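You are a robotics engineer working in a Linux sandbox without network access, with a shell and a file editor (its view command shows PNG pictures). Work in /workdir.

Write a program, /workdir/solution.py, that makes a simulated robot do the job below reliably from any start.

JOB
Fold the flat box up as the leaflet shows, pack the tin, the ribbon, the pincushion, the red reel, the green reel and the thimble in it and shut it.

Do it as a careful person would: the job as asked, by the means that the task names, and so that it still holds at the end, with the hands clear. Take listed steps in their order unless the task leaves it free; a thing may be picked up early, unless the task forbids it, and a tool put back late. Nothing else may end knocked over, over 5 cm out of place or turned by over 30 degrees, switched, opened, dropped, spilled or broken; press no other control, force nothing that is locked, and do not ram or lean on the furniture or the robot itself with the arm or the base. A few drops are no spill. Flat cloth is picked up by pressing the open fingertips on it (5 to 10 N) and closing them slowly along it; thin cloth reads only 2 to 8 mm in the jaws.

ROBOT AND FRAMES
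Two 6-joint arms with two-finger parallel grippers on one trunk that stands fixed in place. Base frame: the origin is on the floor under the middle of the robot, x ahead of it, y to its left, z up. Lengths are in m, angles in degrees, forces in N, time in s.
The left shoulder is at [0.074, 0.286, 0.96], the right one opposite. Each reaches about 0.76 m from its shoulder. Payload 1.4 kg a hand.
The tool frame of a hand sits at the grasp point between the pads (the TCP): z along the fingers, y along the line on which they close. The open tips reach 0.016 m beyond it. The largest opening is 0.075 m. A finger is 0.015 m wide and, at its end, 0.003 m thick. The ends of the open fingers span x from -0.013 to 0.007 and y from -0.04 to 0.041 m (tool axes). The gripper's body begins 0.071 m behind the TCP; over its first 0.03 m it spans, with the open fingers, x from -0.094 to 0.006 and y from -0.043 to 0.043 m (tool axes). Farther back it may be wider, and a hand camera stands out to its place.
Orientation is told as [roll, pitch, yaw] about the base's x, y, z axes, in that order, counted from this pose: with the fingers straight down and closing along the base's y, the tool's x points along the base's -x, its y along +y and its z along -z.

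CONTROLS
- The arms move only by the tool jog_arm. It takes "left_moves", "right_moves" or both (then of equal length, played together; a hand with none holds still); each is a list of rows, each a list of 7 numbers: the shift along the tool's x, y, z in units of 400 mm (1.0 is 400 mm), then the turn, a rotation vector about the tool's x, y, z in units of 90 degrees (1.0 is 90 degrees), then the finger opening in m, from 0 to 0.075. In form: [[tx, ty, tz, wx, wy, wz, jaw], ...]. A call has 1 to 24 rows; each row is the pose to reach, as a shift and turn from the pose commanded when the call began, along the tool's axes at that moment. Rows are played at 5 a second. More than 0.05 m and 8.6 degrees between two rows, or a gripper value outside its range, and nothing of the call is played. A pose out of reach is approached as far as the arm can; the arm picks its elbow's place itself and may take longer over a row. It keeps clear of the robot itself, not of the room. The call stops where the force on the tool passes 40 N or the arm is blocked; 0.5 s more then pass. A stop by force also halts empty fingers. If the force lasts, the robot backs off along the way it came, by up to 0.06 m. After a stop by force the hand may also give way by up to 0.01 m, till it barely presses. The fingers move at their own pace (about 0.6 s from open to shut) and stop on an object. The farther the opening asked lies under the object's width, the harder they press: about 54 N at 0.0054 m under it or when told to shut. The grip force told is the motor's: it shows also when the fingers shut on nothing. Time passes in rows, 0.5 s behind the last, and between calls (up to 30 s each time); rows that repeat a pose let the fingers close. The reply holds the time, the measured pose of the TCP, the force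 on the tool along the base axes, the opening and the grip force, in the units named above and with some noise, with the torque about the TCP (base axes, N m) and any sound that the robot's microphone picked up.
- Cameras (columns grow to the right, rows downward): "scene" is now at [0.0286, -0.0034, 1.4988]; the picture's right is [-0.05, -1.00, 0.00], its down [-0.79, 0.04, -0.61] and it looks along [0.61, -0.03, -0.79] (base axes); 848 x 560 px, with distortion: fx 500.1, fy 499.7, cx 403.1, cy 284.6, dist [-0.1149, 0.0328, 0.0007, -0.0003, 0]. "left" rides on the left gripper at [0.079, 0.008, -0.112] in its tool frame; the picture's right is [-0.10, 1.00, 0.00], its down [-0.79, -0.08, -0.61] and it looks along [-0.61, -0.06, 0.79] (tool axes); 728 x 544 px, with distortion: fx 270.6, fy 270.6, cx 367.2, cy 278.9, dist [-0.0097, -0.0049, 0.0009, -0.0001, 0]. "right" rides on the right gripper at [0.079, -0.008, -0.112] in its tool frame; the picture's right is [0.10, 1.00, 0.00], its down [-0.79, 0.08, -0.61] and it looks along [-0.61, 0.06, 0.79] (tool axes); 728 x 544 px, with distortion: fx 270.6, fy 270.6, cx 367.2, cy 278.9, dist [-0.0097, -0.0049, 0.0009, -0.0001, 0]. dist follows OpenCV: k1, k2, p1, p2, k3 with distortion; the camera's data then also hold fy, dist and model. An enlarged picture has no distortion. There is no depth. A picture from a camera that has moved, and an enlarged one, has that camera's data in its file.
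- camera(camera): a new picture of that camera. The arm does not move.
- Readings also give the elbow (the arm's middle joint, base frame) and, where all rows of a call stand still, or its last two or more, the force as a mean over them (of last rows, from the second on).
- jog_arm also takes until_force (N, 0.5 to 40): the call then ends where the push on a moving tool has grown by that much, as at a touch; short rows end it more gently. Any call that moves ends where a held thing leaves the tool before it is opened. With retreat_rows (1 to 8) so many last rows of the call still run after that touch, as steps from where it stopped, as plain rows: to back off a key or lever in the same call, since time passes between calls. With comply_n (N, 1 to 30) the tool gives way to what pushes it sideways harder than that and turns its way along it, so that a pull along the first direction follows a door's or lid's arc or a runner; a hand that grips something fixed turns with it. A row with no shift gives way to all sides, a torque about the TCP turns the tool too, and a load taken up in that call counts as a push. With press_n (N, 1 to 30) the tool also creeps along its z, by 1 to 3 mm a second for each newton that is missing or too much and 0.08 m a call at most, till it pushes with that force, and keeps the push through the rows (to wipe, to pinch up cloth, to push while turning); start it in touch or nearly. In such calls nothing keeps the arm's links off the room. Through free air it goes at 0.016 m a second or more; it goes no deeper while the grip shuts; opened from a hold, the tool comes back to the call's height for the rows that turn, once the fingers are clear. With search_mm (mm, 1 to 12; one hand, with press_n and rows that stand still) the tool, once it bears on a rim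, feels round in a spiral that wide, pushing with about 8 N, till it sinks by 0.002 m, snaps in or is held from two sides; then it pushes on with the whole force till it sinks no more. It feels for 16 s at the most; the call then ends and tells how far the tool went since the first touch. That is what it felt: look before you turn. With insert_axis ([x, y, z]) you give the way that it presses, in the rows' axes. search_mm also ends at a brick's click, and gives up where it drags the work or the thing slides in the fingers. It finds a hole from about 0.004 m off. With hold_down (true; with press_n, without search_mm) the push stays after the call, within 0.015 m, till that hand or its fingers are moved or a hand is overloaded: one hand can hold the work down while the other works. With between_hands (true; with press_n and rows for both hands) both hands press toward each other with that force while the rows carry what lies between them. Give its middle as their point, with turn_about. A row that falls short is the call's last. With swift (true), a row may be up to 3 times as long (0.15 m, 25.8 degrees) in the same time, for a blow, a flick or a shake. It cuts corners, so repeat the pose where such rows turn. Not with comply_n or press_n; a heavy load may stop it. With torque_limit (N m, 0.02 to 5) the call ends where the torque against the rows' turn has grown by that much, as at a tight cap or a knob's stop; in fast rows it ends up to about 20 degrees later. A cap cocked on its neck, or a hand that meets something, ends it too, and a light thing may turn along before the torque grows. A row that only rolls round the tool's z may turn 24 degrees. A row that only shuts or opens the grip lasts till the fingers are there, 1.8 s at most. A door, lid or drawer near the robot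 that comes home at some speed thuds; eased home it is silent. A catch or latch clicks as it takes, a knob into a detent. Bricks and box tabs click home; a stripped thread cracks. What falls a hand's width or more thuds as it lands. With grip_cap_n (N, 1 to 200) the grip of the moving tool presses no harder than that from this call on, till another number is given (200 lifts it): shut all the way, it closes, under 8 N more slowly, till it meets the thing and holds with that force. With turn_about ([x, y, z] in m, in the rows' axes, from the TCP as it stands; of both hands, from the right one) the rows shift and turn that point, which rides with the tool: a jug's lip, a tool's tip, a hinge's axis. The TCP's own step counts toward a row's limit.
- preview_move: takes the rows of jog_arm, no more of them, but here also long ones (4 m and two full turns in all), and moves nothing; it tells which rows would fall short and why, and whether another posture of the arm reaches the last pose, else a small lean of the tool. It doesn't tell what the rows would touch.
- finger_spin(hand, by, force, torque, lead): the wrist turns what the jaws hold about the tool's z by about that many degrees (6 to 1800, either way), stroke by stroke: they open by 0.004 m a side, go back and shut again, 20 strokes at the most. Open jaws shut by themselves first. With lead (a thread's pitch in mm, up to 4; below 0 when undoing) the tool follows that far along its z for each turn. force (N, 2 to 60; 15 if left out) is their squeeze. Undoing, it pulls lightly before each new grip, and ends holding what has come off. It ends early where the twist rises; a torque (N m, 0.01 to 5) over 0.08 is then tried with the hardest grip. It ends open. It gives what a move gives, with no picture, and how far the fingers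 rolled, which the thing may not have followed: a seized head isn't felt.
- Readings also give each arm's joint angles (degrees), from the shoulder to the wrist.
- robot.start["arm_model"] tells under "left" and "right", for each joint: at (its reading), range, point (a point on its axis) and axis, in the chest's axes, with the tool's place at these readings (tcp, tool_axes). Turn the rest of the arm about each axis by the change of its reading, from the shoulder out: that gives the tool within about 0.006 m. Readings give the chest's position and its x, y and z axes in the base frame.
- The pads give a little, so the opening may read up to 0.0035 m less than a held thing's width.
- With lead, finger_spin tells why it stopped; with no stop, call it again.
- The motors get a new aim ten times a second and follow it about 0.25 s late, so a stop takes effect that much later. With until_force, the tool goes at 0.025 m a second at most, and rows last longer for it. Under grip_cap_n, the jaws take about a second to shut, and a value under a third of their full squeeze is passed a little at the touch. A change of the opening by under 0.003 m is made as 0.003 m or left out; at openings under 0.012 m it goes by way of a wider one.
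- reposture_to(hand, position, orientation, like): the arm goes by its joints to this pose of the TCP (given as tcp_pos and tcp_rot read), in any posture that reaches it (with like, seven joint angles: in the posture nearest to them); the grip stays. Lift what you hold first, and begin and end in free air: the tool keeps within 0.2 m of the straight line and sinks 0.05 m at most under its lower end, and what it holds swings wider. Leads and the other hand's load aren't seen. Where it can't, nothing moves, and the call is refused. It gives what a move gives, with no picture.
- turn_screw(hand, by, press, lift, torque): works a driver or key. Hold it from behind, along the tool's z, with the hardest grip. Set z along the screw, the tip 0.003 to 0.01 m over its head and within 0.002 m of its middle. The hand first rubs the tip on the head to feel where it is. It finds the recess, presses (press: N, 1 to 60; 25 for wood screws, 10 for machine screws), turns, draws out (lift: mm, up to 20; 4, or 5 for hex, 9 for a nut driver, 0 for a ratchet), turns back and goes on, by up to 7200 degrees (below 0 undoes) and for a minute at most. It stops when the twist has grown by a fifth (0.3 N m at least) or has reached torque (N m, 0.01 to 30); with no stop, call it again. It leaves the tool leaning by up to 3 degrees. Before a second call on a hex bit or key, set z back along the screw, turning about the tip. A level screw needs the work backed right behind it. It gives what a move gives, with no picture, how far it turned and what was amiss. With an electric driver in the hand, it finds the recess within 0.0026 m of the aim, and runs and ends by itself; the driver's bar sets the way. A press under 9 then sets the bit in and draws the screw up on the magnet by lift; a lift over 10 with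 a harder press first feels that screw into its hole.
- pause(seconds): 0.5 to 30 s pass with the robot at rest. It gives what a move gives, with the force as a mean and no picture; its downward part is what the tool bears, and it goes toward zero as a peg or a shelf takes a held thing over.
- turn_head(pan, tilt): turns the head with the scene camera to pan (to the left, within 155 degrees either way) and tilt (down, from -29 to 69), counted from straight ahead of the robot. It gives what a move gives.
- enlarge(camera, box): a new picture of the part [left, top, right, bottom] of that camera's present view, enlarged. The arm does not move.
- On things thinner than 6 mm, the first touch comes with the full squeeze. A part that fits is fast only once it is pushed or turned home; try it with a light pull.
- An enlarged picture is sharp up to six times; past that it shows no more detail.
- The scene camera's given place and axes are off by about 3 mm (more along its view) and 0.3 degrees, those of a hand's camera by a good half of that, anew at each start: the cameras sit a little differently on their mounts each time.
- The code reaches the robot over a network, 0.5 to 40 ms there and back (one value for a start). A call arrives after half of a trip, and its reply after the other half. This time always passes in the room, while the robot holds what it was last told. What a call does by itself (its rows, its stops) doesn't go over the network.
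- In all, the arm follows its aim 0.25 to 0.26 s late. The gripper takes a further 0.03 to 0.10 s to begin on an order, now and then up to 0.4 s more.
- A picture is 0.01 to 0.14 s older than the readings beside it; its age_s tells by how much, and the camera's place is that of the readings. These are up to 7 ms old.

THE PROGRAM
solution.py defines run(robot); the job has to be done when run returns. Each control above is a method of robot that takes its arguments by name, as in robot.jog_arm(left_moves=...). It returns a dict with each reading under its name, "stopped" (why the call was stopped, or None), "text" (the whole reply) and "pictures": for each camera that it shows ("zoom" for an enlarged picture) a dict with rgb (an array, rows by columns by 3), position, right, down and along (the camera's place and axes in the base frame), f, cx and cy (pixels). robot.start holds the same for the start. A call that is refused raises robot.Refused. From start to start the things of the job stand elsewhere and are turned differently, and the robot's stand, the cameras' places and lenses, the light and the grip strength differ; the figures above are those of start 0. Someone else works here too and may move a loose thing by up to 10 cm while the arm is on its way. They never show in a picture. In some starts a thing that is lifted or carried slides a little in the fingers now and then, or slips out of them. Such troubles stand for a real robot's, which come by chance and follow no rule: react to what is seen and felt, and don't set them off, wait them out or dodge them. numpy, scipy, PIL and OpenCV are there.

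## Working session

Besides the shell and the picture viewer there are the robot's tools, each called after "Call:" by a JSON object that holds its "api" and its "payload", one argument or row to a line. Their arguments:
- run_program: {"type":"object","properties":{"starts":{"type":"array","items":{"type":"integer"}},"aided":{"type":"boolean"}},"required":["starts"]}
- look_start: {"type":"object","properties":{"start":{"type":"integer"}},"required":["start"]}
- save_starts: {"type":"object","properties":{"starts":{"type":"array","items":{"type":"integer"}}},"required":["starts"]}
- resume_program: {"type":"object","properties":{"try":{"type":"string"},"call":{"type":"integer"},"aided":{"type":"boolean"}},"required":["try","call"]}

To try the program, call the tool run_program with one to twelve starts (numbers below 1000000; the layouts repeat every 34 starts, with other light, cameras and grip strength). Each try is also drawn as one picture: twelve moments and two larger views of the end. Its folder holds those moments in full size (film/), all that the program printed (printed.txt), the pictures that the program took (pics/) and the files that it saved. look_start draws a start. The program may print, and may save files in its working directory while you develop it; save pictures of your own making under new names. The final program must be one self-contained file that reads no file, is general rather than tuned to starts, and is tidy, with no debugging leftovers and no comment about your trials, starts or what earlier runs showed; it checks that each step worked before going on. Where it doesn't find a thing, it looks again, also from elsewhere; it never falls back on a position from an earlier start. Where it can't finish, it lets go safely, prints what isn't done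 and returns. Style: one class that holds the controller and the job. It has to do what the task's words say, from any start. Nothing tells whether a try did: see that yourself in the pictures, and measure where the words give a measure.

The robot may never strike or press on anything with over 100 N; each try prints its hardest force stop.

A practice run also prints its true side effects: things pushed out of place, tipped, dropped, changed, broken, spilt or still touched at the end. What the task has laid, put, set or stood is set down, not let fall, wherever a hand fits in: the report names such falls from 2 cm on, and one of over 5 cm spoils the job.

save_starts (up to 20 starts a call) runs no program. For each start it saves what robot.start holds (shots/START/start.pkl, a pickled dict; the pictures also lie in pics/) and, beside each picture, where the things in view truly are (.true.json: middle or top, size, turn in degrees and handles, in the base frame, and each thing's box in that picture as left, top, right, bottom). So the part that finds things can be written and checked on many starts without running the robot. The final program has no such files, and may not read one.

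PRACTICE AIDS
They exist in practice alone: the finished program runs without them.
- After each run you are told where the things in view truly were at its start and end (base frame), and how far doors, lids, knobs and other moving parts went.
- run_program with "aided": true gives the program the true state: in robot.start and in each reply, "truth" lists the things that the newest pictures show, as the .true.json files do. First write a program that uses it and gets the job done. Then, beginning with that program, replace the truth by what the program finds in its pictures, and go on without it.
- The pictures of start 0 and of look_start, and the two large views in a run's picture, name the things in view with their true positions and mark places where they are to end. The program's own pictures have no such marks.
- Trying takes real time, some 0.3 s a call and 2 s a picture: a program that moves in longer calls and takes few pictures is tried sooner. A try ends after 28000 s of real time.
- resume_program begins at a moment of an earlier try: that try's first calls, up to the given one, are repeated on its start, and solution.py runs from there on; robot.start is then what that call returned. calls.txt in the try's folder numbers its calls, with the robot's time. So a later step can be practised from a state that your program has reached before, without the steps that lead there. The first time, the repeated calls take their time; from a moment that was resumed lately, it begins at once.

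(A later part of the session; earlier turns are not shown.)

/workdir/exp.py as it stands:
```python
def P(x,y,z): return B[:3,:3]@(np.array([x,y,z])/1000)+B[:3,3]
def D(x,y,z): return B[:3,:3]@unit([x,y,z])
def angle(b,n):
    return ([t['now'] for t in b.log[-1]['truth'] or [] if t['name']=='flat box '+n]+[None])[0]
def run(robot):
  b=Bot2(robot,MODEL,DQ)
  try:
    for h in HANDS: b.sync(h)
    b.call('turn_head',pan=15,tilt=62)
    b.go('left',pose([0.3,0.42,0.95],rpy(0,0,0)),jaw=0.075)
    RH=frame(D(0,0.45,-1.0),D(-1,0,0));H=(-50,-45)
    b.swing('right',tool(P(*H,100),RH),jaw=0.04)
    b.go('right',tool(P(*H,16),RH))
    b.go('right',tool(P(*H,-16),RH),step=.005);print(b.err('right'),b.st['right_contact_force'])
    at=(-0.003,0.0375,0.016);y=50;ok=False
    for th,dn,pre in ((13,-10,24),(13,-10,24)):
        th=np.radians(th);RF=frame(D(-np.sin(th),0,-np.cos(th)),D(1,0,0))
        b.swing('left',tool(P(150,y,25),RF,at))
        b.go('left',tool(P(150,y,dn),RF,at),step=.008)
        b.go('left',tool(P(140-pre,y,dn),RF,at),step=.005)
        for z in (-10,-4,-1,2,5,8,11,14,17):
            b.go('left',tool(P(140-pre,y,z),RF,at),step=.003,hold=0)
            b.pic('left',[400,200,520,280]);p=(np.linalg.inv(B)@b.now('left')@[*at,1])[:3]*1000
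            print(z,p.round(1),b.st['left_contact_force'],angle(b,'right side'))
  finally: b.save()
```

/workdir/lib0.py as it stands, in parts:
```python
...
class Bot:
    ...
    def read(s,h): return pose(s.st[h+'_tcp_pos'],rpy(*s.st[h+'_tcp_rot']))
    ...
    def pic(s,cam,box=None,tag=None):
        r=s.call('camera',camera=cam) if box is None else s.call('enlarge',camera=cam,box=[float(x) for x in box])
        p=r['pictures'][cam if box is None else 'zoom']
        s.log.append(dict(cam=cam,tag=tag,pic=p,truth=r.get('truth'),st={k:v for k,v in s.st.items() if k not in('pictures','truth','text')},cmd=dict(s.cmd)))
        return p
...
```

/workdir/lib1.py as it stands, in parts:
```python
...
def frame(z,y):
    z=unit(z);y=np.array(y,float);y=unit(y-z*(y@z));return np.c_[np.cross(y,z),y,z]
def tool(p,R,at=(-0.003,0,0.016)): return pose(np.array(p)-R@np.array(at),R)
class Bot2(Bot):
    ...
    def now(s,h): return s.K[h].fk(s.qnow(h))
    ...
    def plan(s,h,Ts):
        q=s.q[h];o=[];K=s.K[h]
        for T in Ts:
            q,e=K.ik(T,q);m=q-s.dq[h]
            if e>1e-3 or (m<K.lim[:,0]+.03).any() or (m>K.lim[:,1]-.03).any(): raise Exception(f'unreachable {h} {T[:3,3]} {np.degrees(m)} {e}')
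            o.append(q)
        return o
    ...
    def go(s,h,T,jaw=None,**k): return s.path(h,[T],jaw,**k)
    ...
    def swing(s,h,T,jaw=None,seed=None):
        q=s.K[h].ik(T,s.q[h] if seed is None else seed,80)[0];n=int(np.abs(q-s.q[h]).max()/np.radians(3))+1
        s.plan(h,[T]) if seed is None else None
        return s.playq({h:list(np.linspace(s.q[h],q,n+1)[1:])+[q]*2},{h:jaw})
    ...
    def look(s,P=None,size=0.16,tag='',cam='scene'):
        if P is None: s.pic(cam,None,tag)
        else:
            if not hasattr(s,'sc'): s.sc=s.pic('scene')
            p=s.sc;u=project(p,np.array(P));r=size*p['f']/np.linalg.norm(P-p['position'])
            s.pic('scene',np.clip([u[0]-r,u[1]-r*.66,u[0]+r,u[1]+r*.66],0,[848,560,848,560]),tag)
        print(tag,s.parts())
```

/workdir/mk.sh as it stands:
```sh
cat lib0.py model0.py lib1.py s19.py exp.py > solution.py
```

View /workdir/tmp/m1.png

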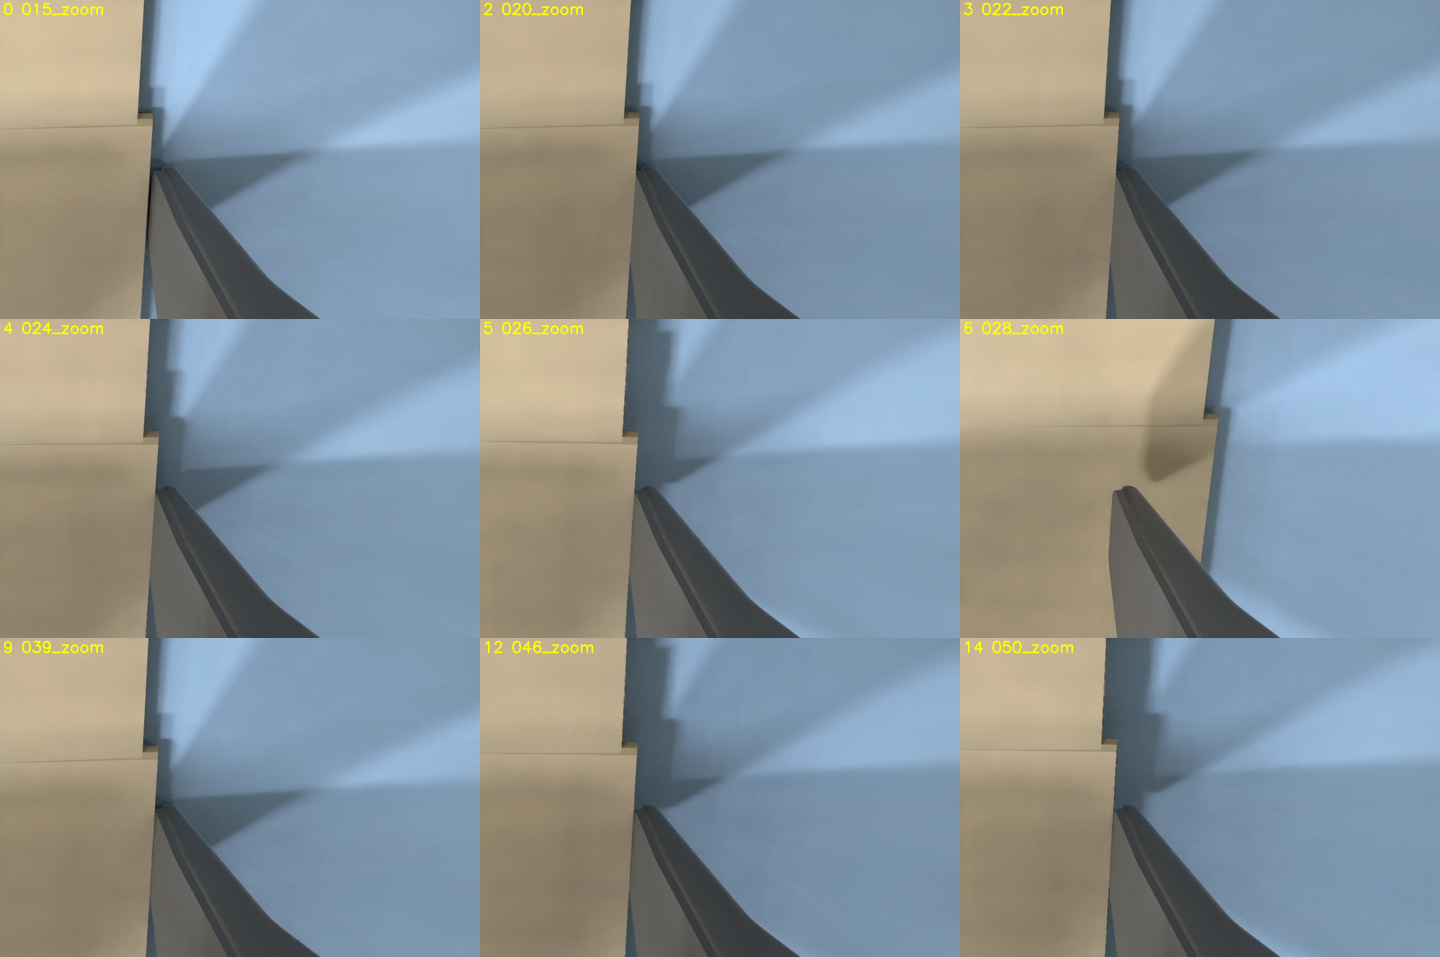

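```bash
cd /workdir; python3 - <<'E'
s=open('exp.py').read()
a=s.index("    for th,dn,pre");b=s.index("  finally")
s=s[:a]+'''    for th,ro,dn,pre in ((13,0,-10,12),(13,0,-10,12),(13,0,-10,17),(13,0,-25,14),(6,0,-10,14),(10,15,-10,14),(10,-20,-10,14),(10,-20,-10,20),(10,15,-10,20)):
        th=np.radians(th);RF=frame(D(-np.sin(th),-np.tan(np.radians(ro)),-np.cos(th)),D(np.cos(th),0,-np.sin(th)))
        try: b.plan('left',[tool(P(150,y,20),RF,at)])
        except Exception as e: print('skip',ro);continue
        b.swing('left',tool(P(150,y,20),RF,at))
        b.go('left',tool(P(150,y,dn),RF,at),step=.008)
        b.go('left',tool(P(140-pre,y,dn),RF,at),step=.005);o=[]
        tip=lambda:(np.linalg.inv(B)@b.now('left')@[*at,1])[:3]*1000
        p0=tip()
        for z in range(-2,45,3):
            x=86.5+np.sqrt(max(53.5**2-max(z,0)**2,0))
            b.go('left',tool(P(x-pre,y,z),RF,at),step=.004,hold=0);p=tip()
            r=np.hypot(p[0]-86.5,p[2]-p0[2])-(p0[0]-86.5);o.append('%.0f'%(p[2]-p0[2]))
            if r<-5: break
        print(round(np.degrees(th)),ro,dn,pre,p0.round(1),' '.join(o))
        if r>-5: b.look(cam='left');break
'''+s[b:]
open('exp.py','w').write(s)
E
sh mk.sh; python3 dry.py
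```

```text
dry ok
```

Call:
{"api": "run_program", "payload": {
  "starts": [19],
  "aided": true
}}

```text
start 19: the program ran to its end; ended at 70 s after 39 calls; force stops 0; side effects: kit box is still touched; kit box right side is still touched; picture: runs/014_start19/film.png
truly, at the start (base frame, m): flat box middle [0.356, 0.097, 0.741], turned -3.0 degrees; tin middle [0.455, -0.147, 0.75], turned -59.0 degrees; flat box inside top [0.356, 0.099, 0.743], turned -3.0 degrees; ribbon middle [0.536, -0.123, 0.75], turned -149.0 degrees; pincushion middle [0.611, -0.041, 0.754], turned -13.0 degrees; red reel middle [0.578, -0.215, 0.755], turned -128.0 degrees; green reel middle [0.695, -0.074, 0.755], turned -25.0 degrees; thimble middle [0.322, -0.168, 0.751], turned -140.0 degrees; flat box left side middle [0.243, 0.103, 0.741], turned to -0.0 degrees (shut 90.0, open 0.0); flat box back wall middle [0.361, 0.19, 0.741], turned to -0.0 degrees (shut 90.0, open 0.0); flat box left back ear middle [0.249, 0.196, 0.741], turned to 0.0 degrees (shut 90.0, open 0.0); flat box front wall middle [0.351, 0.004, 0.741], turned to -0.0 degrees (shut 90.0, open 0.0); flat box left front ear middle [0.238, 0.011, 0.741], turned to -0.0 degrees (shut 90.0, open 0.0); flat box wall top middle [0.349, -0.026, 0.741], turned to -0.0 degrees (shut 90.0, open 0.0); flat box right side middle [0.469, 0.091, 0.741], turned to -0.0 degrees (shut 90.0, open 0.0); flat box inner wall middle [0.347, -0.055, 0.741], turned to -0.0 degrees (shut 90.0, open 0.0)
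truly, at the end (base frame, m): flat box middle [0.357, 0.099, 0.741], turned -3.0 degrees; tin middle [0.455, -0.147, 0.75], turned -59.0 degrees; flat box inside top [0.357, 0.1, 0.743], turned -3.0 degrees; ribbon middle [0.536, -0.123, 0.75], turned -149.0 degrees; pincushion middle [0.611, -0.041, 0.754], turned -13.0 degrees; red reel middle [0.578, -0.215, 0.755], turned -128.0 degrees; green reel middle [0.695, -0.074, 0.755], turned -25.0 degrees; thimble middle [0.322, -0.168, 0.751], turned -140.0 degrees; flat box right back ear middle [0.474, 0.185, 0.742], turned to -0.0 degrees (shut 90.0, open 0.0); flat box right side middle [0.47, 0.093, 0.742], turned to 1.4 degrees (shut 90.0, open 0.0); flat box front wall middle [0.352, 0.005, 0.742], turned to 0.0 degrees (shut 90.0, open 0.0); flat box left front ear middle [0.239, 0.012, 0.742], turned to 0.0 degrees (shut 90.0, open 0.0); flat box wall top middle [0.35, -0.024, 0.742], turned to -0.0 degrees (shut 90.0, open 0.0); flat box left side middle [0.244, 0.105, 0.742], turned to 0.0 degrees (shut 90.0, open 0.0); flat box inner wall middle [0.349, -0.054, 0.742], turned to -0.0 degrees (shut 90.0, open 0.0); flat box back wall middle [0.362, 0.192, 0.741], turned to -0.0 degrees (shut 90.0, open 0.0)
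truly, parts that move: flat box left side turns from 90 (shut) to 0 (open) degrees: -0 at the start, -0 to -0 on the way, 0 at the end; flat box back wall turns from 90 (shut) to 0 (open) degrees: -0 at the start, -0 to -0 on the way, -0 at the end; flat box left back ear turns from 90 (shut) to 0 (open) degrees: 0 at the start, 0 to 0 on the way, -0 at the end; flat box front wall turns from 90 (shut) to 0 (open) degrees: -0 at the start, -0 to -0 on the way, 0 at the end; flat box left front ear turns from 90 (shut) to 0 (open) degrees: -0 at the start, -0 to -0 on the way, 0 at the end; flat box wall top turns from 90 (shut) to 0 (open) degrees: -0 at the start, -0 to -0 on the way, -0 at the end; flat box right side turns from 90 (shut) to 0 (open) degrees: -0 at the start, -0 to 6.1 on the way, 1.4 at the end; flat box inner wall turns from 90 (shut) to 0 (open) degrees: -0 at the start, -0 to -0 on the way, -0 at the end
(array([-1.1, -2.6, 21. ]), array([-0.5,  0.2,  0.1])) [-4.7, -5.2, 17.0]
13 0 -10 12 [145.4  46.7  -2.9] 1
13 0 -10 12 [145.2  47.9  -2.8] 2
13 0 -10 17 [143.1  47.8  -2.8] 3
13 0 -25 14 [146.   50.   -3.8] 2
6 0 -10 14 [141.8  51.   -3. ] 2 3 4 5 13
10 15 -10 14 [146.1  48.9  -0.6] 1
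skip -20
skip -20
10 15 -10 20 [143.2  48.1  -0.4] 1
```

```bash
cd /workdir; python3 - <<'E'
s=open('exp.py').read()
a=s.index("    for th,ro,dn,pre");b=s.index("  finally")
s=s[:a]+'''    y=42
    for th,ro,dn,pre in ((13,0,-6,16),(13,0,-6,32),(13,0,-6,42),(5,0,-6,30),(13,15,-4,30)):
        th=np.radians(th);RF=frame(D(-np.sin(th),-np.tan(np.radians(ro)),-np.cos(th)),D(np.cos(th),0,-np.sin(th)))
        b.swing('left',tool(P(147,y,20),RF,at))
        b.go('left',tool(P(147,y,dn),RF,at),step=.008)
        b.go('left',tool(P(140-pre,y,dn),RF,at),step=.005);o=[]
        tip=lambda:(np.linalg.inv(B)@b.now('left')@[*at,1])[:3]*1000
        p0=tip();best=0
        for z in range(0,45,3):
            x=86.5+np.sqrt(max(53.5**2-max(z-5,0)**2,0))
            b.go('left',tool(P(x-pre,y,z),RF,at),step=.004,hold=0);p=tip();b.pic('left');a=angle(b,'right side') or 0
            o.append('%.0f,%.0f:%.1f'%(p[0],p[2]-p0[2],a));best=max(best,a)
            if a<best-2 or p[2]-p0[2]>a+6: break
        print(round(np.degrees(th)),ro,dn,pre,p0.round(1),' '.join(o))
        if a>20: break
'''+s[b:]
s=s.replace('H=(-50,-45)','H=(-55,-30)')
open('exp.py','w').write(s)
E
sh mk.sh; python3 dry.py
```

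```text
dry ok
```

Call:
{"api": "run_program", "payload": {
  "starts": [19],
  "aided": true
}}

```text
start 19: the program ran to its end; ended at 69 s after 68 calls; force stops 0; side effects: kit box is still touched; picture: runs/015_start19/film.png
truly, at the start (base frame, m): flat box middle [0.356, 0.097, 0.741], turned -3.0 degrees; tin middle [0.455, -0.147, 0.75], turned -59.0 degrees; flat box inside top [0.356, 0.099, 0.743], turned -3.0 degrees; ribbon middle [0.536, -0.123, 0.75], turned -149.0 degrees; pincushion middle [0.611, -0.041, 0.754], turned -13.0 degrees; red reel middle [0.578, -0.215, 0.755], turned -128.0 degrees; green reel middle [0.695, -0.074, 0.755], turned -25.0 degrees; thimble middle [0.322, -0.168, 0.751], turned -140.0 degrees; flat box left side middle [0.243, 0.103, 0.741], turned to -0.0 degrees (shut 90.0, open 0.0); flat box back wall middle [0.361, 0.19, 0.741], turned to -0.0 degrees (shut 90.0, open 0.0); flat box left back ear middle [0.249, 0.196, 0.741], turned to 0.0 degrees (shut 90.0, open 0.0); flat box front wall middle [0.351, 0.004, 0.741], turned to -0.0 degrees (shut 90.0, open 0.0); flat box left front ear middle [0.238, 0.011, 0.741], turned to -0.0 degrees (shut 90.0, open 0.0); flat box wall top middle [0.349, -0.026, 0.741], turned to -0.0 degrees (shut 90.0, open 0.0); flat box right side middle [0.469, 0.091, 0.741], turned to -0.0 degrees (shut 90.0, open 0.0); flat box inner wall middle [0.347, -0.055, 0.741], turned to -0.0 degrees (shut 90.0, open 0.0)
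truly, at the end (base frame, m): flat box middle [0.355, 0.1, 0.741], turned -2.0 degrees; tin middle [0.455, -0.147, 0.75], turned -59.0 degrees; flat box inside top [0.355, 0.102, 0.743], turned -2.0 degrees; ribbon middle [0.536, -0.123, 0.75], turned -149.0 degrees; pincushion middle [0.611, -0.041, 0.754], turned -13.0 degrees; red reel middle [0.578, -0.215, 0.755], turned -128.0 degrees; green reel middle [0.695, -0.074, 0.755], turned -25.0 degrees; thimble middle [0.322, -0.168, 0.751], turned -140.0 degrees; flat box right side middle [0.468, 0.097, 0.742], turned to 0.3 degrees (shut 90.0, open 0.0); flat box right back ear middle [0.471, 0.189, 0.742], turned to 0.0 degrees (shut 90.0, open 0.0); flat box front wall middle [0.352, 0.007, 0.742], turned to 0.0 degrees (shut 90.0, open 0.0); flat box left side middle [0.242, 0.104, 0.742], turned to 0.0 degrees (shut 90.0, open 0.0); flat box left front ear middle [0.239, 0.011, 0.742], turned to 0.0 degrees (shut 90.0, open 0.0); flat box wall top middle [0.351, -0.023, 0.742], turned to -0.0 degrees (shut 90.0, open 0.0); flat box back wall middle [0.358, 0.193, 0.742], turned to 0.0 degrees (shut 90.0, open 0.0); flat box inner wall middle [0.35, -0.052, 0.742], turned to -0.0 degrees (shut 90.0, open 0.0)
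truly, parts that move: flat box left side turns from 90 (shut) to 0 (open) degrees: -0 at the start, -0 to -0 on the way, 0 at the end; flat box back wall turns from 90 (shut) to 0 (open) degrees: -0 at the start, -0 to -0 on the way, 0 at the end; flat box left back ear turns from 90 (shut) to 0 (open) degrees: 0 at the start, 0 to 0 on the way, 0 at the end; flat box front wall turns from 90 (shut) to 0 (open) degrees: -0 at the start, -0 to -0 on the way, 0 at the end; flat box left front ear turns from 90 (shut) to 0 (open) degrees: -0 at the start, -0 to -0 on the way, 0 at the end; flat box wall top turns from 90 (shut) to 0 (open) degrees: -0 at the start, -0 to -0 on the way, -0 at the end; flat box right side turns from 90 (shut) to 0 (open) degrees: -0 at the start, -0 to 10.5 on the way, 0.3 at the end; flat box inner wall turns from 90 (shut) to 0 (open) degrees: -0 at the start, -0 to -0 on the way, -0 at the end
(array([-2.1, -3.1, 21.3]), array([-0.7,  0.2,  0.1])) [-4.7, -5.5, 17.0]
13 0 -6 16 [137.8  39.   -2.5] 138,1:0.4 138,2:1.7 132,6:1.2 126,8:1.2
13 0 -6 32 [137.   39.   -2.6] 137,3:3.8 137,4:4.8 137,5:5.7 137,8:8.6 136,9:10.5 125,15:0.1
13 0 -6 42 [135.4  39.8  -2.7] 136,4:4.3 135,6:6.0 135,7:7.4 135,10:10.0 105,13:0.0
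5 0 -6 30 [135.2  39.4  -0. ] 135,2:4.9 135,4:6.8 134,6:0.1
13 15 -4 30 [135.3  39.4   0.1] 135,0:0.1 135,2:2.3 135,4:4.1 135,6:6.1 130,9:0.3
```

```bash
cd /workdir && ls && cat lib0.py model0.py lib1.py s19.py exp.py mk.sh
```

```text
cal0.py
cal1.py
cal2.py
cal3.py
dry.py
exp.py
geo.py
gv.py
lib0.py
lib1.py
mk.sh
model0.py
montage.py
pics
rect.py
runs
s19.py
shots
solution.py
start0
tab.py
tmp
top.py
v.py
import numpy as np, pickle, cv2, time
from scipy.spatial.transform import Rotation as Rot
np.set_printoptions(precision=4,suppress=True,linewidth=200)
R0=np.diag([-1.,1,-1])
def rpy(r,p,y): return Rot.from_euler('xyz',[r,p,y],degrees=True).as_matrix()@R0
def to_rpy(R): return Rot.from_matrix(R@R0).as_euler('xyz',degrees=True)
def rotv(v): return Rot.from_rotvec(v).as_matrix()
def logr(R): return Rot.from_matrix(R).as_rotvec()
def Rz(d): return rotv([0,0,np.radians(d)])
def Ry(d): return rotv([0,np.radians(d),0])
def Rx(d): return rotv([np.radians(d),0,0])
def pose(p,R):
    T=np.eye(4);T[:3,:3]=R;T[:3,3]=p;return T
def blend(A,B,s): return pose(A[:3,3]+s*(B[:3,3]-A[:3,3]),A[:3,:3]@rotv(s*logr(A[:3,:3].T@B[:3,:3])))
class Bot:
    def __init__(s,robot):
        s.r=robot;s.st=dict(robot.start);s.log=[]
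        s.cmd={h:s.read(h) for h in('left','right')}
        s.jaw={h:0.075 for h in('left','right')}
    def read(s,h): return pose(s.st[h+'_tcp_pos'],rpy(*s.st[h+'_tcp_rot']))
    def call(s,name,**k):
        r=getattr(s.r,name)(**k); s.st.update({a:b for a,b in r.items()}); return r
    def rows(s,h,Ts,jaws):
        C=s.cmd[h];o=[]
        for T,j in zip(Ts,jaws):
            D=np.linalg.inv(C)@T
            o.append([*map(float,D[:3,3]/0.4),*map(float,logr(D[:3,:3])/(np.pi/2)),float(j)])
        return o
    def line(s,A,B,step=0.04,turn=8):
        n=max(1,int(np.ceil(max(np.linalg.norm(B[:3,3]-A[:3,3])/step,np.degrees(np.linalg.norm(logr(A[:3,:3].T@B[:3,:3])))/turn))))
        return [blend(A,B,(i+1)/n) for i in range(n)]
    def play(s,h,Ts,jaw=None,**k):
        if jaw is not None: s.jaw[h]=jaw
        for i in range(0,len(Ts),18):
            P=Ts[i:i+18]
            r=s.call('jog_arm',**{h+'_moves':s.rows(h,P,[s.jaw[h]]*len(P))},**k)
            s.cmd[h]=P[-1]
            if r['stopped']:
                print('STOP',h,r['stopped']); s.cmd[h]=s.read(h); break
        return r
    def go(s,h,T,jaw=None,step=0.04,turn=8,hold=0,**k):
        Ts=s.line(s.cmd[h],T,step,turn)
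        return s.play(h,Ts+[Ts[-1]]*hold,jaw,**k)
    def err(s,h):
        M=s.read(h);C=s.cmd[h]
        return np.round((M[:3,3]-C[:3,3])*1000,1),np.round(np.degrees(logr(M[:3,:3]@C[:3,:3].T)),1)
    def pic(s,cam,box=None,tag=None):
        r=s.call('camera',camera=cam) if box is None else s.call('enlarge',camera=cam,box=[float(x) for x in box])
        p=r['pictures'][cam if box is None else 'zoom']
        s.log.append(dict(cam=cam,tag=tag,pic=p,truth=r.get('truth'),st={k:v for k,v in s.st.items() if k not in('pictures','truth','text')},cmd=dict(s.cmd)))
        return p
    def save(s): pickle.dump(s.log,open('log.pkl','wb'))
HALF=dict(
 base=[(0,-66.5),(86.5,-66.5),(86.5,66.5),(0,66.5)],
)
OUT_R=[(0,-177),(28.5,-177),(32.8,-180),(62.8,-180),(66,-177),(81.2,-177),(83.7,-120.8),(88,-120.5),(88,-71.5),(86.5,-66.5),(86.5,-63.5),(90,-63.5),(90,-123),(128,-123),(138.2,-103),(138.2,-64),(140,-64),(140,64),(138.2,64),(138.2,103),(128,123),(90,123),(90,63.5),(86.5,63.5),(87,120.5),(83,120.5),(83,126.3),(92,128.3),(100,133.5),(109,143.5),(118.5,158),(127.6,176),(127.6,218.7),(83.3,237),(83,243.5),(77.3,243.8),(65.5,287.7),(0,287.7)]
OUT=np.array(OUT_R+[(-x,y) for x,y in OUT_R[::-1]])/1000
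def project(p,P,T=None):
    if T is None: T=campose(p)
    d=(P-T[:3,3])@T[:3,:3]
    x=d[...,0]/d[...,2];y=d[...,1]/d[...,2]
    if p.get('dist') is not None:
        k1,k2,p1,p2,k3=p['dist'];r=x*x+y*y;g=1+k1*r+k2*r*r+k3*r**3
        x,y=x*g+2*p1*x*y+p2*(r+2*x*x),y*g+p1*(r+2*y*y)+2*p2*x*y
    return np.stack([p['f']*x+p['cx'],p.get('fy',p['f'])*y+p['cy']],-1)
def campose(p):
    return pose(p['position'],Rot.from_matrix(np.array([p['right'],p['down'],p['along']]).T).as_matrix())
def twist(v): return pose(v[:3],rotv(v[3:6]))
class Kin:
    def __init__(s,m,chest):
        k=[0,1,3,4,5,6]
        s.q0=np.radians(m['at'])[k];s.lim=np.radians(m['range'])[k]
        s.pt=np.array(m['point'])[k]+chest;a=np.array(m['axis'])[k];s.ax=a/np.linalg.norm(a,axis=1)[:,None]
        s.T0=pose(np.array(m['tcp'])+chest,Rot.from_matrix(np.array(m['tool_axes']).T).as_matrix())
    def fk(s,q,full=False):
        T=np.eye(4);P=[];A=[]
        for p,a,d in zip(s.pt,s.ax,q-s.q0):
            P.append(T[:3,:3]@p+T[:3,3]);A.append(T[:3,:3]@a)
            R=cv2.Rodrigues(a*d)[0];T=T@pose(p-R@p,R)
        T=T@s.T0
        return (T,np.array(P),np.array(A)) if full else T
    def jac(s,q):
        T,P,A=s.fk(q,True)
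        return T,np.vstack([np.cross(A,T[:3,3]-P).T,A.T])
    def ik(s,G,q,n=30):
        q=np.array(q,float)
        for i in range(n):
            T,J=s.jac(q);e=np.r_[G[:3,3]-T[:3,3],cv2.Rodrigues(G[:3,:3]@T[:3,:3].T)[0].ravel()]
            if np.abs(e).max()<2e-5:break
            W=np.array([1,1,1,.2,.2,.2]);Jw=J*W[:,None]
            d=np.linalg.solve(Jw.T@Jw+1e-5*np.eye(6),Jw.T@(e*W))
            q=q+d*min(1,0.5/np.abs(d).max())
        return q,np.abs(e).max()
def joints(st,h): return np.radians(st[h+'_joint angles'])[[0,1,3,4,5,6]]
HANDS=('left','right')
def unit(v): v=np.array(v,float);return v/np.linalg.norm(v)
def frame(z,y):
    z=unit(z);y=np.array(y,float);y=unit(y-z*(y@z));return np.c_[np.cross(y,z),y,z]
def tool(p,R,at=(-0.003,0,0.016)): return pose(np.array(p)-R@np.array(at),R)
class Bot2(Bot):
    def __init__(s,robot,model=None,dq=None):
        Bot.__init__(s,robot);model=model or robot.start['arm_model']
        s.K={h:Kin(model[h],np.array([0,0,0.96])) for h in HANDS}
        s.dq={h:np.radians(dq[h]) if dq else np.zeros(6) for h in HANDS}
        s.dead=np.radians([.22,1.35,1.0,.8,.75,.85])
        s.lead={h:np.zeros(6) for h in HANDS};s.q={h:joints(s.st,h)+s.dq[h] for h in HANDS}
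        s.jaw={h:s.st[h+'_grip_width'] for h in HANDS}
    def goal(s,h): return s.K[h].fk(s.q[h])
    def qnow(s,h): return s.K[h].ik(s.read(h),joints(s.st,h))[0]+s.dq[h]
    def now(s,h): return s.K[h].fk(s.qnow(h))
    def err(s,h):
        M=s.now(h);C=s.goal(h)
        return np.round((M[:3,3]-C[:3,3])*1000,1),np.round(np.degrees(logr(M[:3,:3]@C[:3,:3].T)),1)
    def sync(s,h):
        q=joints(s.st,h);T=s.K[h].fk(q)
        s.call('reposture_to',hand=h,position=T[:3,3].tolist(),orientation=to_rpy(T[:3,:3]).tolist(),like=s.st[h+'_joint angles'])
        s.cmd[h]=T;s.q[h]=q+s.dq[h];s.lead[h]=np.zeros(6)
    def plan(s,h,Ts):
        q=s.q[h];o=[];K=s.K[h]
        for T in Ts:
            q,e=K.ik(T,q);m=q-s.dq[h]
            if e>1e-3 or (m<K.lim[:,0]+.03).any() or (m>K.lim[:,1]-.03).any(): raise Exception(f'unreachable {h} {T[:3,3]} {np.degrees(m)} {e}')
            o.append(q)
        return o
    def playq(s,Q,jaws=None,**k):
        n=max(len(v) for v in Q.values());C={};J={}
        for h,qs in Q.items():
            qs=list(qs)+[qs[-1]]*(n-len(qs));C[h]=[]
            for q in qs:
                s.lead[h]=np.clip(s.lead[h]+np.clip(10*(q-s.q[h]),-.025,.025),-s.dead,s.dead);s.q[h]=q
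                C[h].append(s.K[h].fk(q-s.dq[h]+s.lead[h]))
            j=(jaws or {}).get(h);j=s.jaw[h] if j is None else j
            J[h]=list(j)+[j[-1]]*(n-len(j)) if np.ndim(j) else [j]*n;s.jaw[h]=J[h][-1]
        for i in range(0,n,24):
            r=s.call('jog_arm',**{h+'_moves':s.rows(h,C[h][i:i+24],J[h][i:i+24]) for h in Q},**k)
            for h in Q: s.cmd[h]=C[h][i:i+24][-1]
            if r['stopped']: print('STOP',r['stopped']);break
            t=r['text'].split('\n');x=[l for l in t if ':' not in l or not l.startswith(('clock','left','right','chest','head'))]
            if x: print('   note',x)
        return r
    def path(s,h,Ts,jaw=None,step=0.02,turn=4,hold=2,**k):
        P=[];A=s.goal(h)
        for T in Ts: P+=s.line(A,T,step,turn);A=T
        qs=s.plan(h,P)
        if isinstance(jaw,tuple): jaw=np.linspace(*jaw,len(qs)+1)[1:]
        return s.playq({h:qs+[qs[-1]]*hold},{h:jaw},**k)
    def go(s,h,T,jaw=None,**k): return s.path(h,[T],jaw,**k)
    def grip(s,h,jaw,n=4,**k): return s.playq({h:[s.q[h]]*n},{h:jaw},**k)
    def swing(s,h,T,jaw=None,seed=None):
        q=s.K[h].ik(T,s.q[h] if seed is None else seed,80)[0];n=int(np.abs(q-s.q[h]).max()/np.radians(3))+1
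        s.plan(h,[T]) if seed is None else None
        return s.playq({h:list(np.linspace(s.q[h],q,n+1)[1:])+[q]*2},{h:jaw})
    def parts(s):
        T=s.log[-1]['truth'] or [];o={t['name'][9:]:t['now'] for t in T if 'now' in t and abs(t['now'])>1.5}
        for t in T:
            if t['name']=='flat box': o['box']=t['centre'],t['yaw'],t['tilt']
        return o
    def look(s,P=None,size=0.16,tag='',cam='scene'):
        if P is None: s.pic(cam,None,tag)
        else:
            if not hasattr(s,'sc'): s.sc=s.pic('scene')
            p=s.sc;u=project(p,np.array(P));r=size*p['f']/np.linalg.norm(P-p['position'])
            s.pic('scene',np.clip([u[0]-r,u[1]-r*.66,u[0]+r,u[1]+r*.66],0,[848,560,848,560]),tag)
        print(tag,s.parts())
DQ={'left': [-0.34, 0.15, 0.7, -0.84, 0.55, 3.64], 'right': [-2.09, 0.73, 0.8, 2.84, 0.0, 2.44]}
MODEL={'left': {'at': [32.15, 17.31, 0.0, 91.54, 71.04, 89.34, 31.08], 'range': [[-148.0, 173.0], [-88.0, 118.0], [0.0, 0.0], [2.0, 175.0], [-88.0, 88.0], [2.0, 178.0], [-118.0, 118.0]], 'point': [[0.06, 0.3, -0.0409], [0.0769, 0.2893, 0.0], [0.0769, 0.2893, 0.0], [0.1434, 0.2475, 0.252], [0.3561, 0.1138, 0.2297], [0.3897, 0.0927, 0.1558], [0.3561, 0.1134, 0.1204]], 'axis': [[0.0, 0.0, -1.0], [0.5322, 0.8466, 0.0], [0.0, 0.0, 0.0], [0.5322, 0.8466, 0.0], [0.5322, 0.8466, 0.0], [0.8466, -0.5322, 0.002], [0.0044, 0.0107, 0.9999]], 'slides': [False, False, False, False, False, False, False], 'tcp': [0.3115, 0.1128, -0.0104], 'tool_axes': [[-0.9998, 0.0187, 0.0042], [0.0187, 0.9998, -0.0108], [-0.0044, -0.0107, -0.9999]]}, 'right': {'at': [25.43, 6.49, 0.0, 88.45, 84.9, 89.15, 24.76], 'range': [[-148.0, 173.0], [-88.0, 118.0], [0.0, 0.0], [2.0, 175.0], [-88.0, 88.0], [2.0, 178.0], [-118.0, 118.0]], 'point': [[0.06, -0.3, -0.0409], [0.0781, -0.2914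, 0.0], [0.0781, -0.2914, 0.0], [0.105, -0.2786, 0.2623], [0.3301, -0.1715, 0.301], [0.366, -0.1545, 0.2271], [0.3302, -0.1709, 0.1917]], 'axis': [[0.0, 0.0, 1.0], [-0.4295, 0.9031, 0.0], [0.0, 0.0, 0.0], [-0.4295, 0.9031, 0.0], [-0.4295, 0.9031, 0.0], [-0.9031, -0.4295, -0.0027], [-0.004, 0.0146, -0.9999]], 'slides': [False, False, False, False, False, False, False], 'tcp': [0.2856, -0.1695, 0.0609], 'tool_axes': [[-0.9999, -0.0118, 0.0038], [-0.0118, 0.9998, 0.0147], [-0.004, 0.0146, -0.9999]]}}
B=pose([0.356,0.097,0.74],Rz(-3.2))
def P(x,y,z): return B[:3,:3]@(np.array([x,y,z])/1000)+B[:3,3]
def D(x,y,z): return B[:3,:3]@unit([x,y,z])
def angle(b,n):
    return ([t['now'] for t in b.log[-1]['truth'] or [] if t['name']=='flat box '+n]+[None])[0]
def run(robot):
  b=Bot2(robot,MODEL,DQ)
  try:
    for h in HANDS: b.sync(h)
    b.call('turn_head',pan=15,tilt=62)
    b.go('left',pose([0.3,0.42,0.95],rpy(0,0,0)),jaw=0.075)
    RH=frame(D(0,0.45,-1.0),D(-1,0,0));H=(-55,-30)
    b.swing('right',tool(P(*H,100),RH),jaw=0.04)
    b.go('right',tool(P(*H,16),RH))
    b.go('right',tool(P(*H,-16),RH),step=.005);print(b.err('right'),b.st['right_contact_force'])
    at=(-0.003,0.0375,0.016);y=50;ok=False
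    y=42
    for th,ro,dn,pre in ((13,0,-6,16),(13,0,-6,32),(13,0,-6,42),(5,0,-6,30),(13,15,-4,30)):
        th=np.radians(th);RF=frame(D(-np.sin(th),-np.tan(np.radians(ro)),-np.cos(th)),D(np.cos(th),0,-np.sin(th)))
        b.swing('left',tool(P(147,y,20),RF,at))
        b.go('left',tool(P(147,y,dn),RF,at),step=.008)
        b.go('left',tool(P(140-pre,y,dn),RF,at),step=.005);o=[]
        tip=lambda:(np.linalg.inv(B)@b.now('left')@[*at,1])[:3]*1000
        p0=tip();best=0
        for z in range(0,45,3):
            x=86.5+np.sqrt(max(53.5**2-max(z-5,0)**2,0))
            b.go('left',tool(P(x-pre,y,z),RF,at),step=.004,hold=0);p=tip();b.pic('left');a=angle(b,'right side') or 0
            o.append('%.0f,%.0f:%.1f'%(p[0],p[2]-p0[2],a));best=max(best,a)
            if a<best-2 or p[2]-p0[2]>a+6: break
        print(round(np.degrees(th)),ro,dn,pre,p0.round(1),' '.join(o))
        if a>20: break
  finally: b.save()
cat lib0.py model0.py lib1.py s19.py exp.py > solution.py
```

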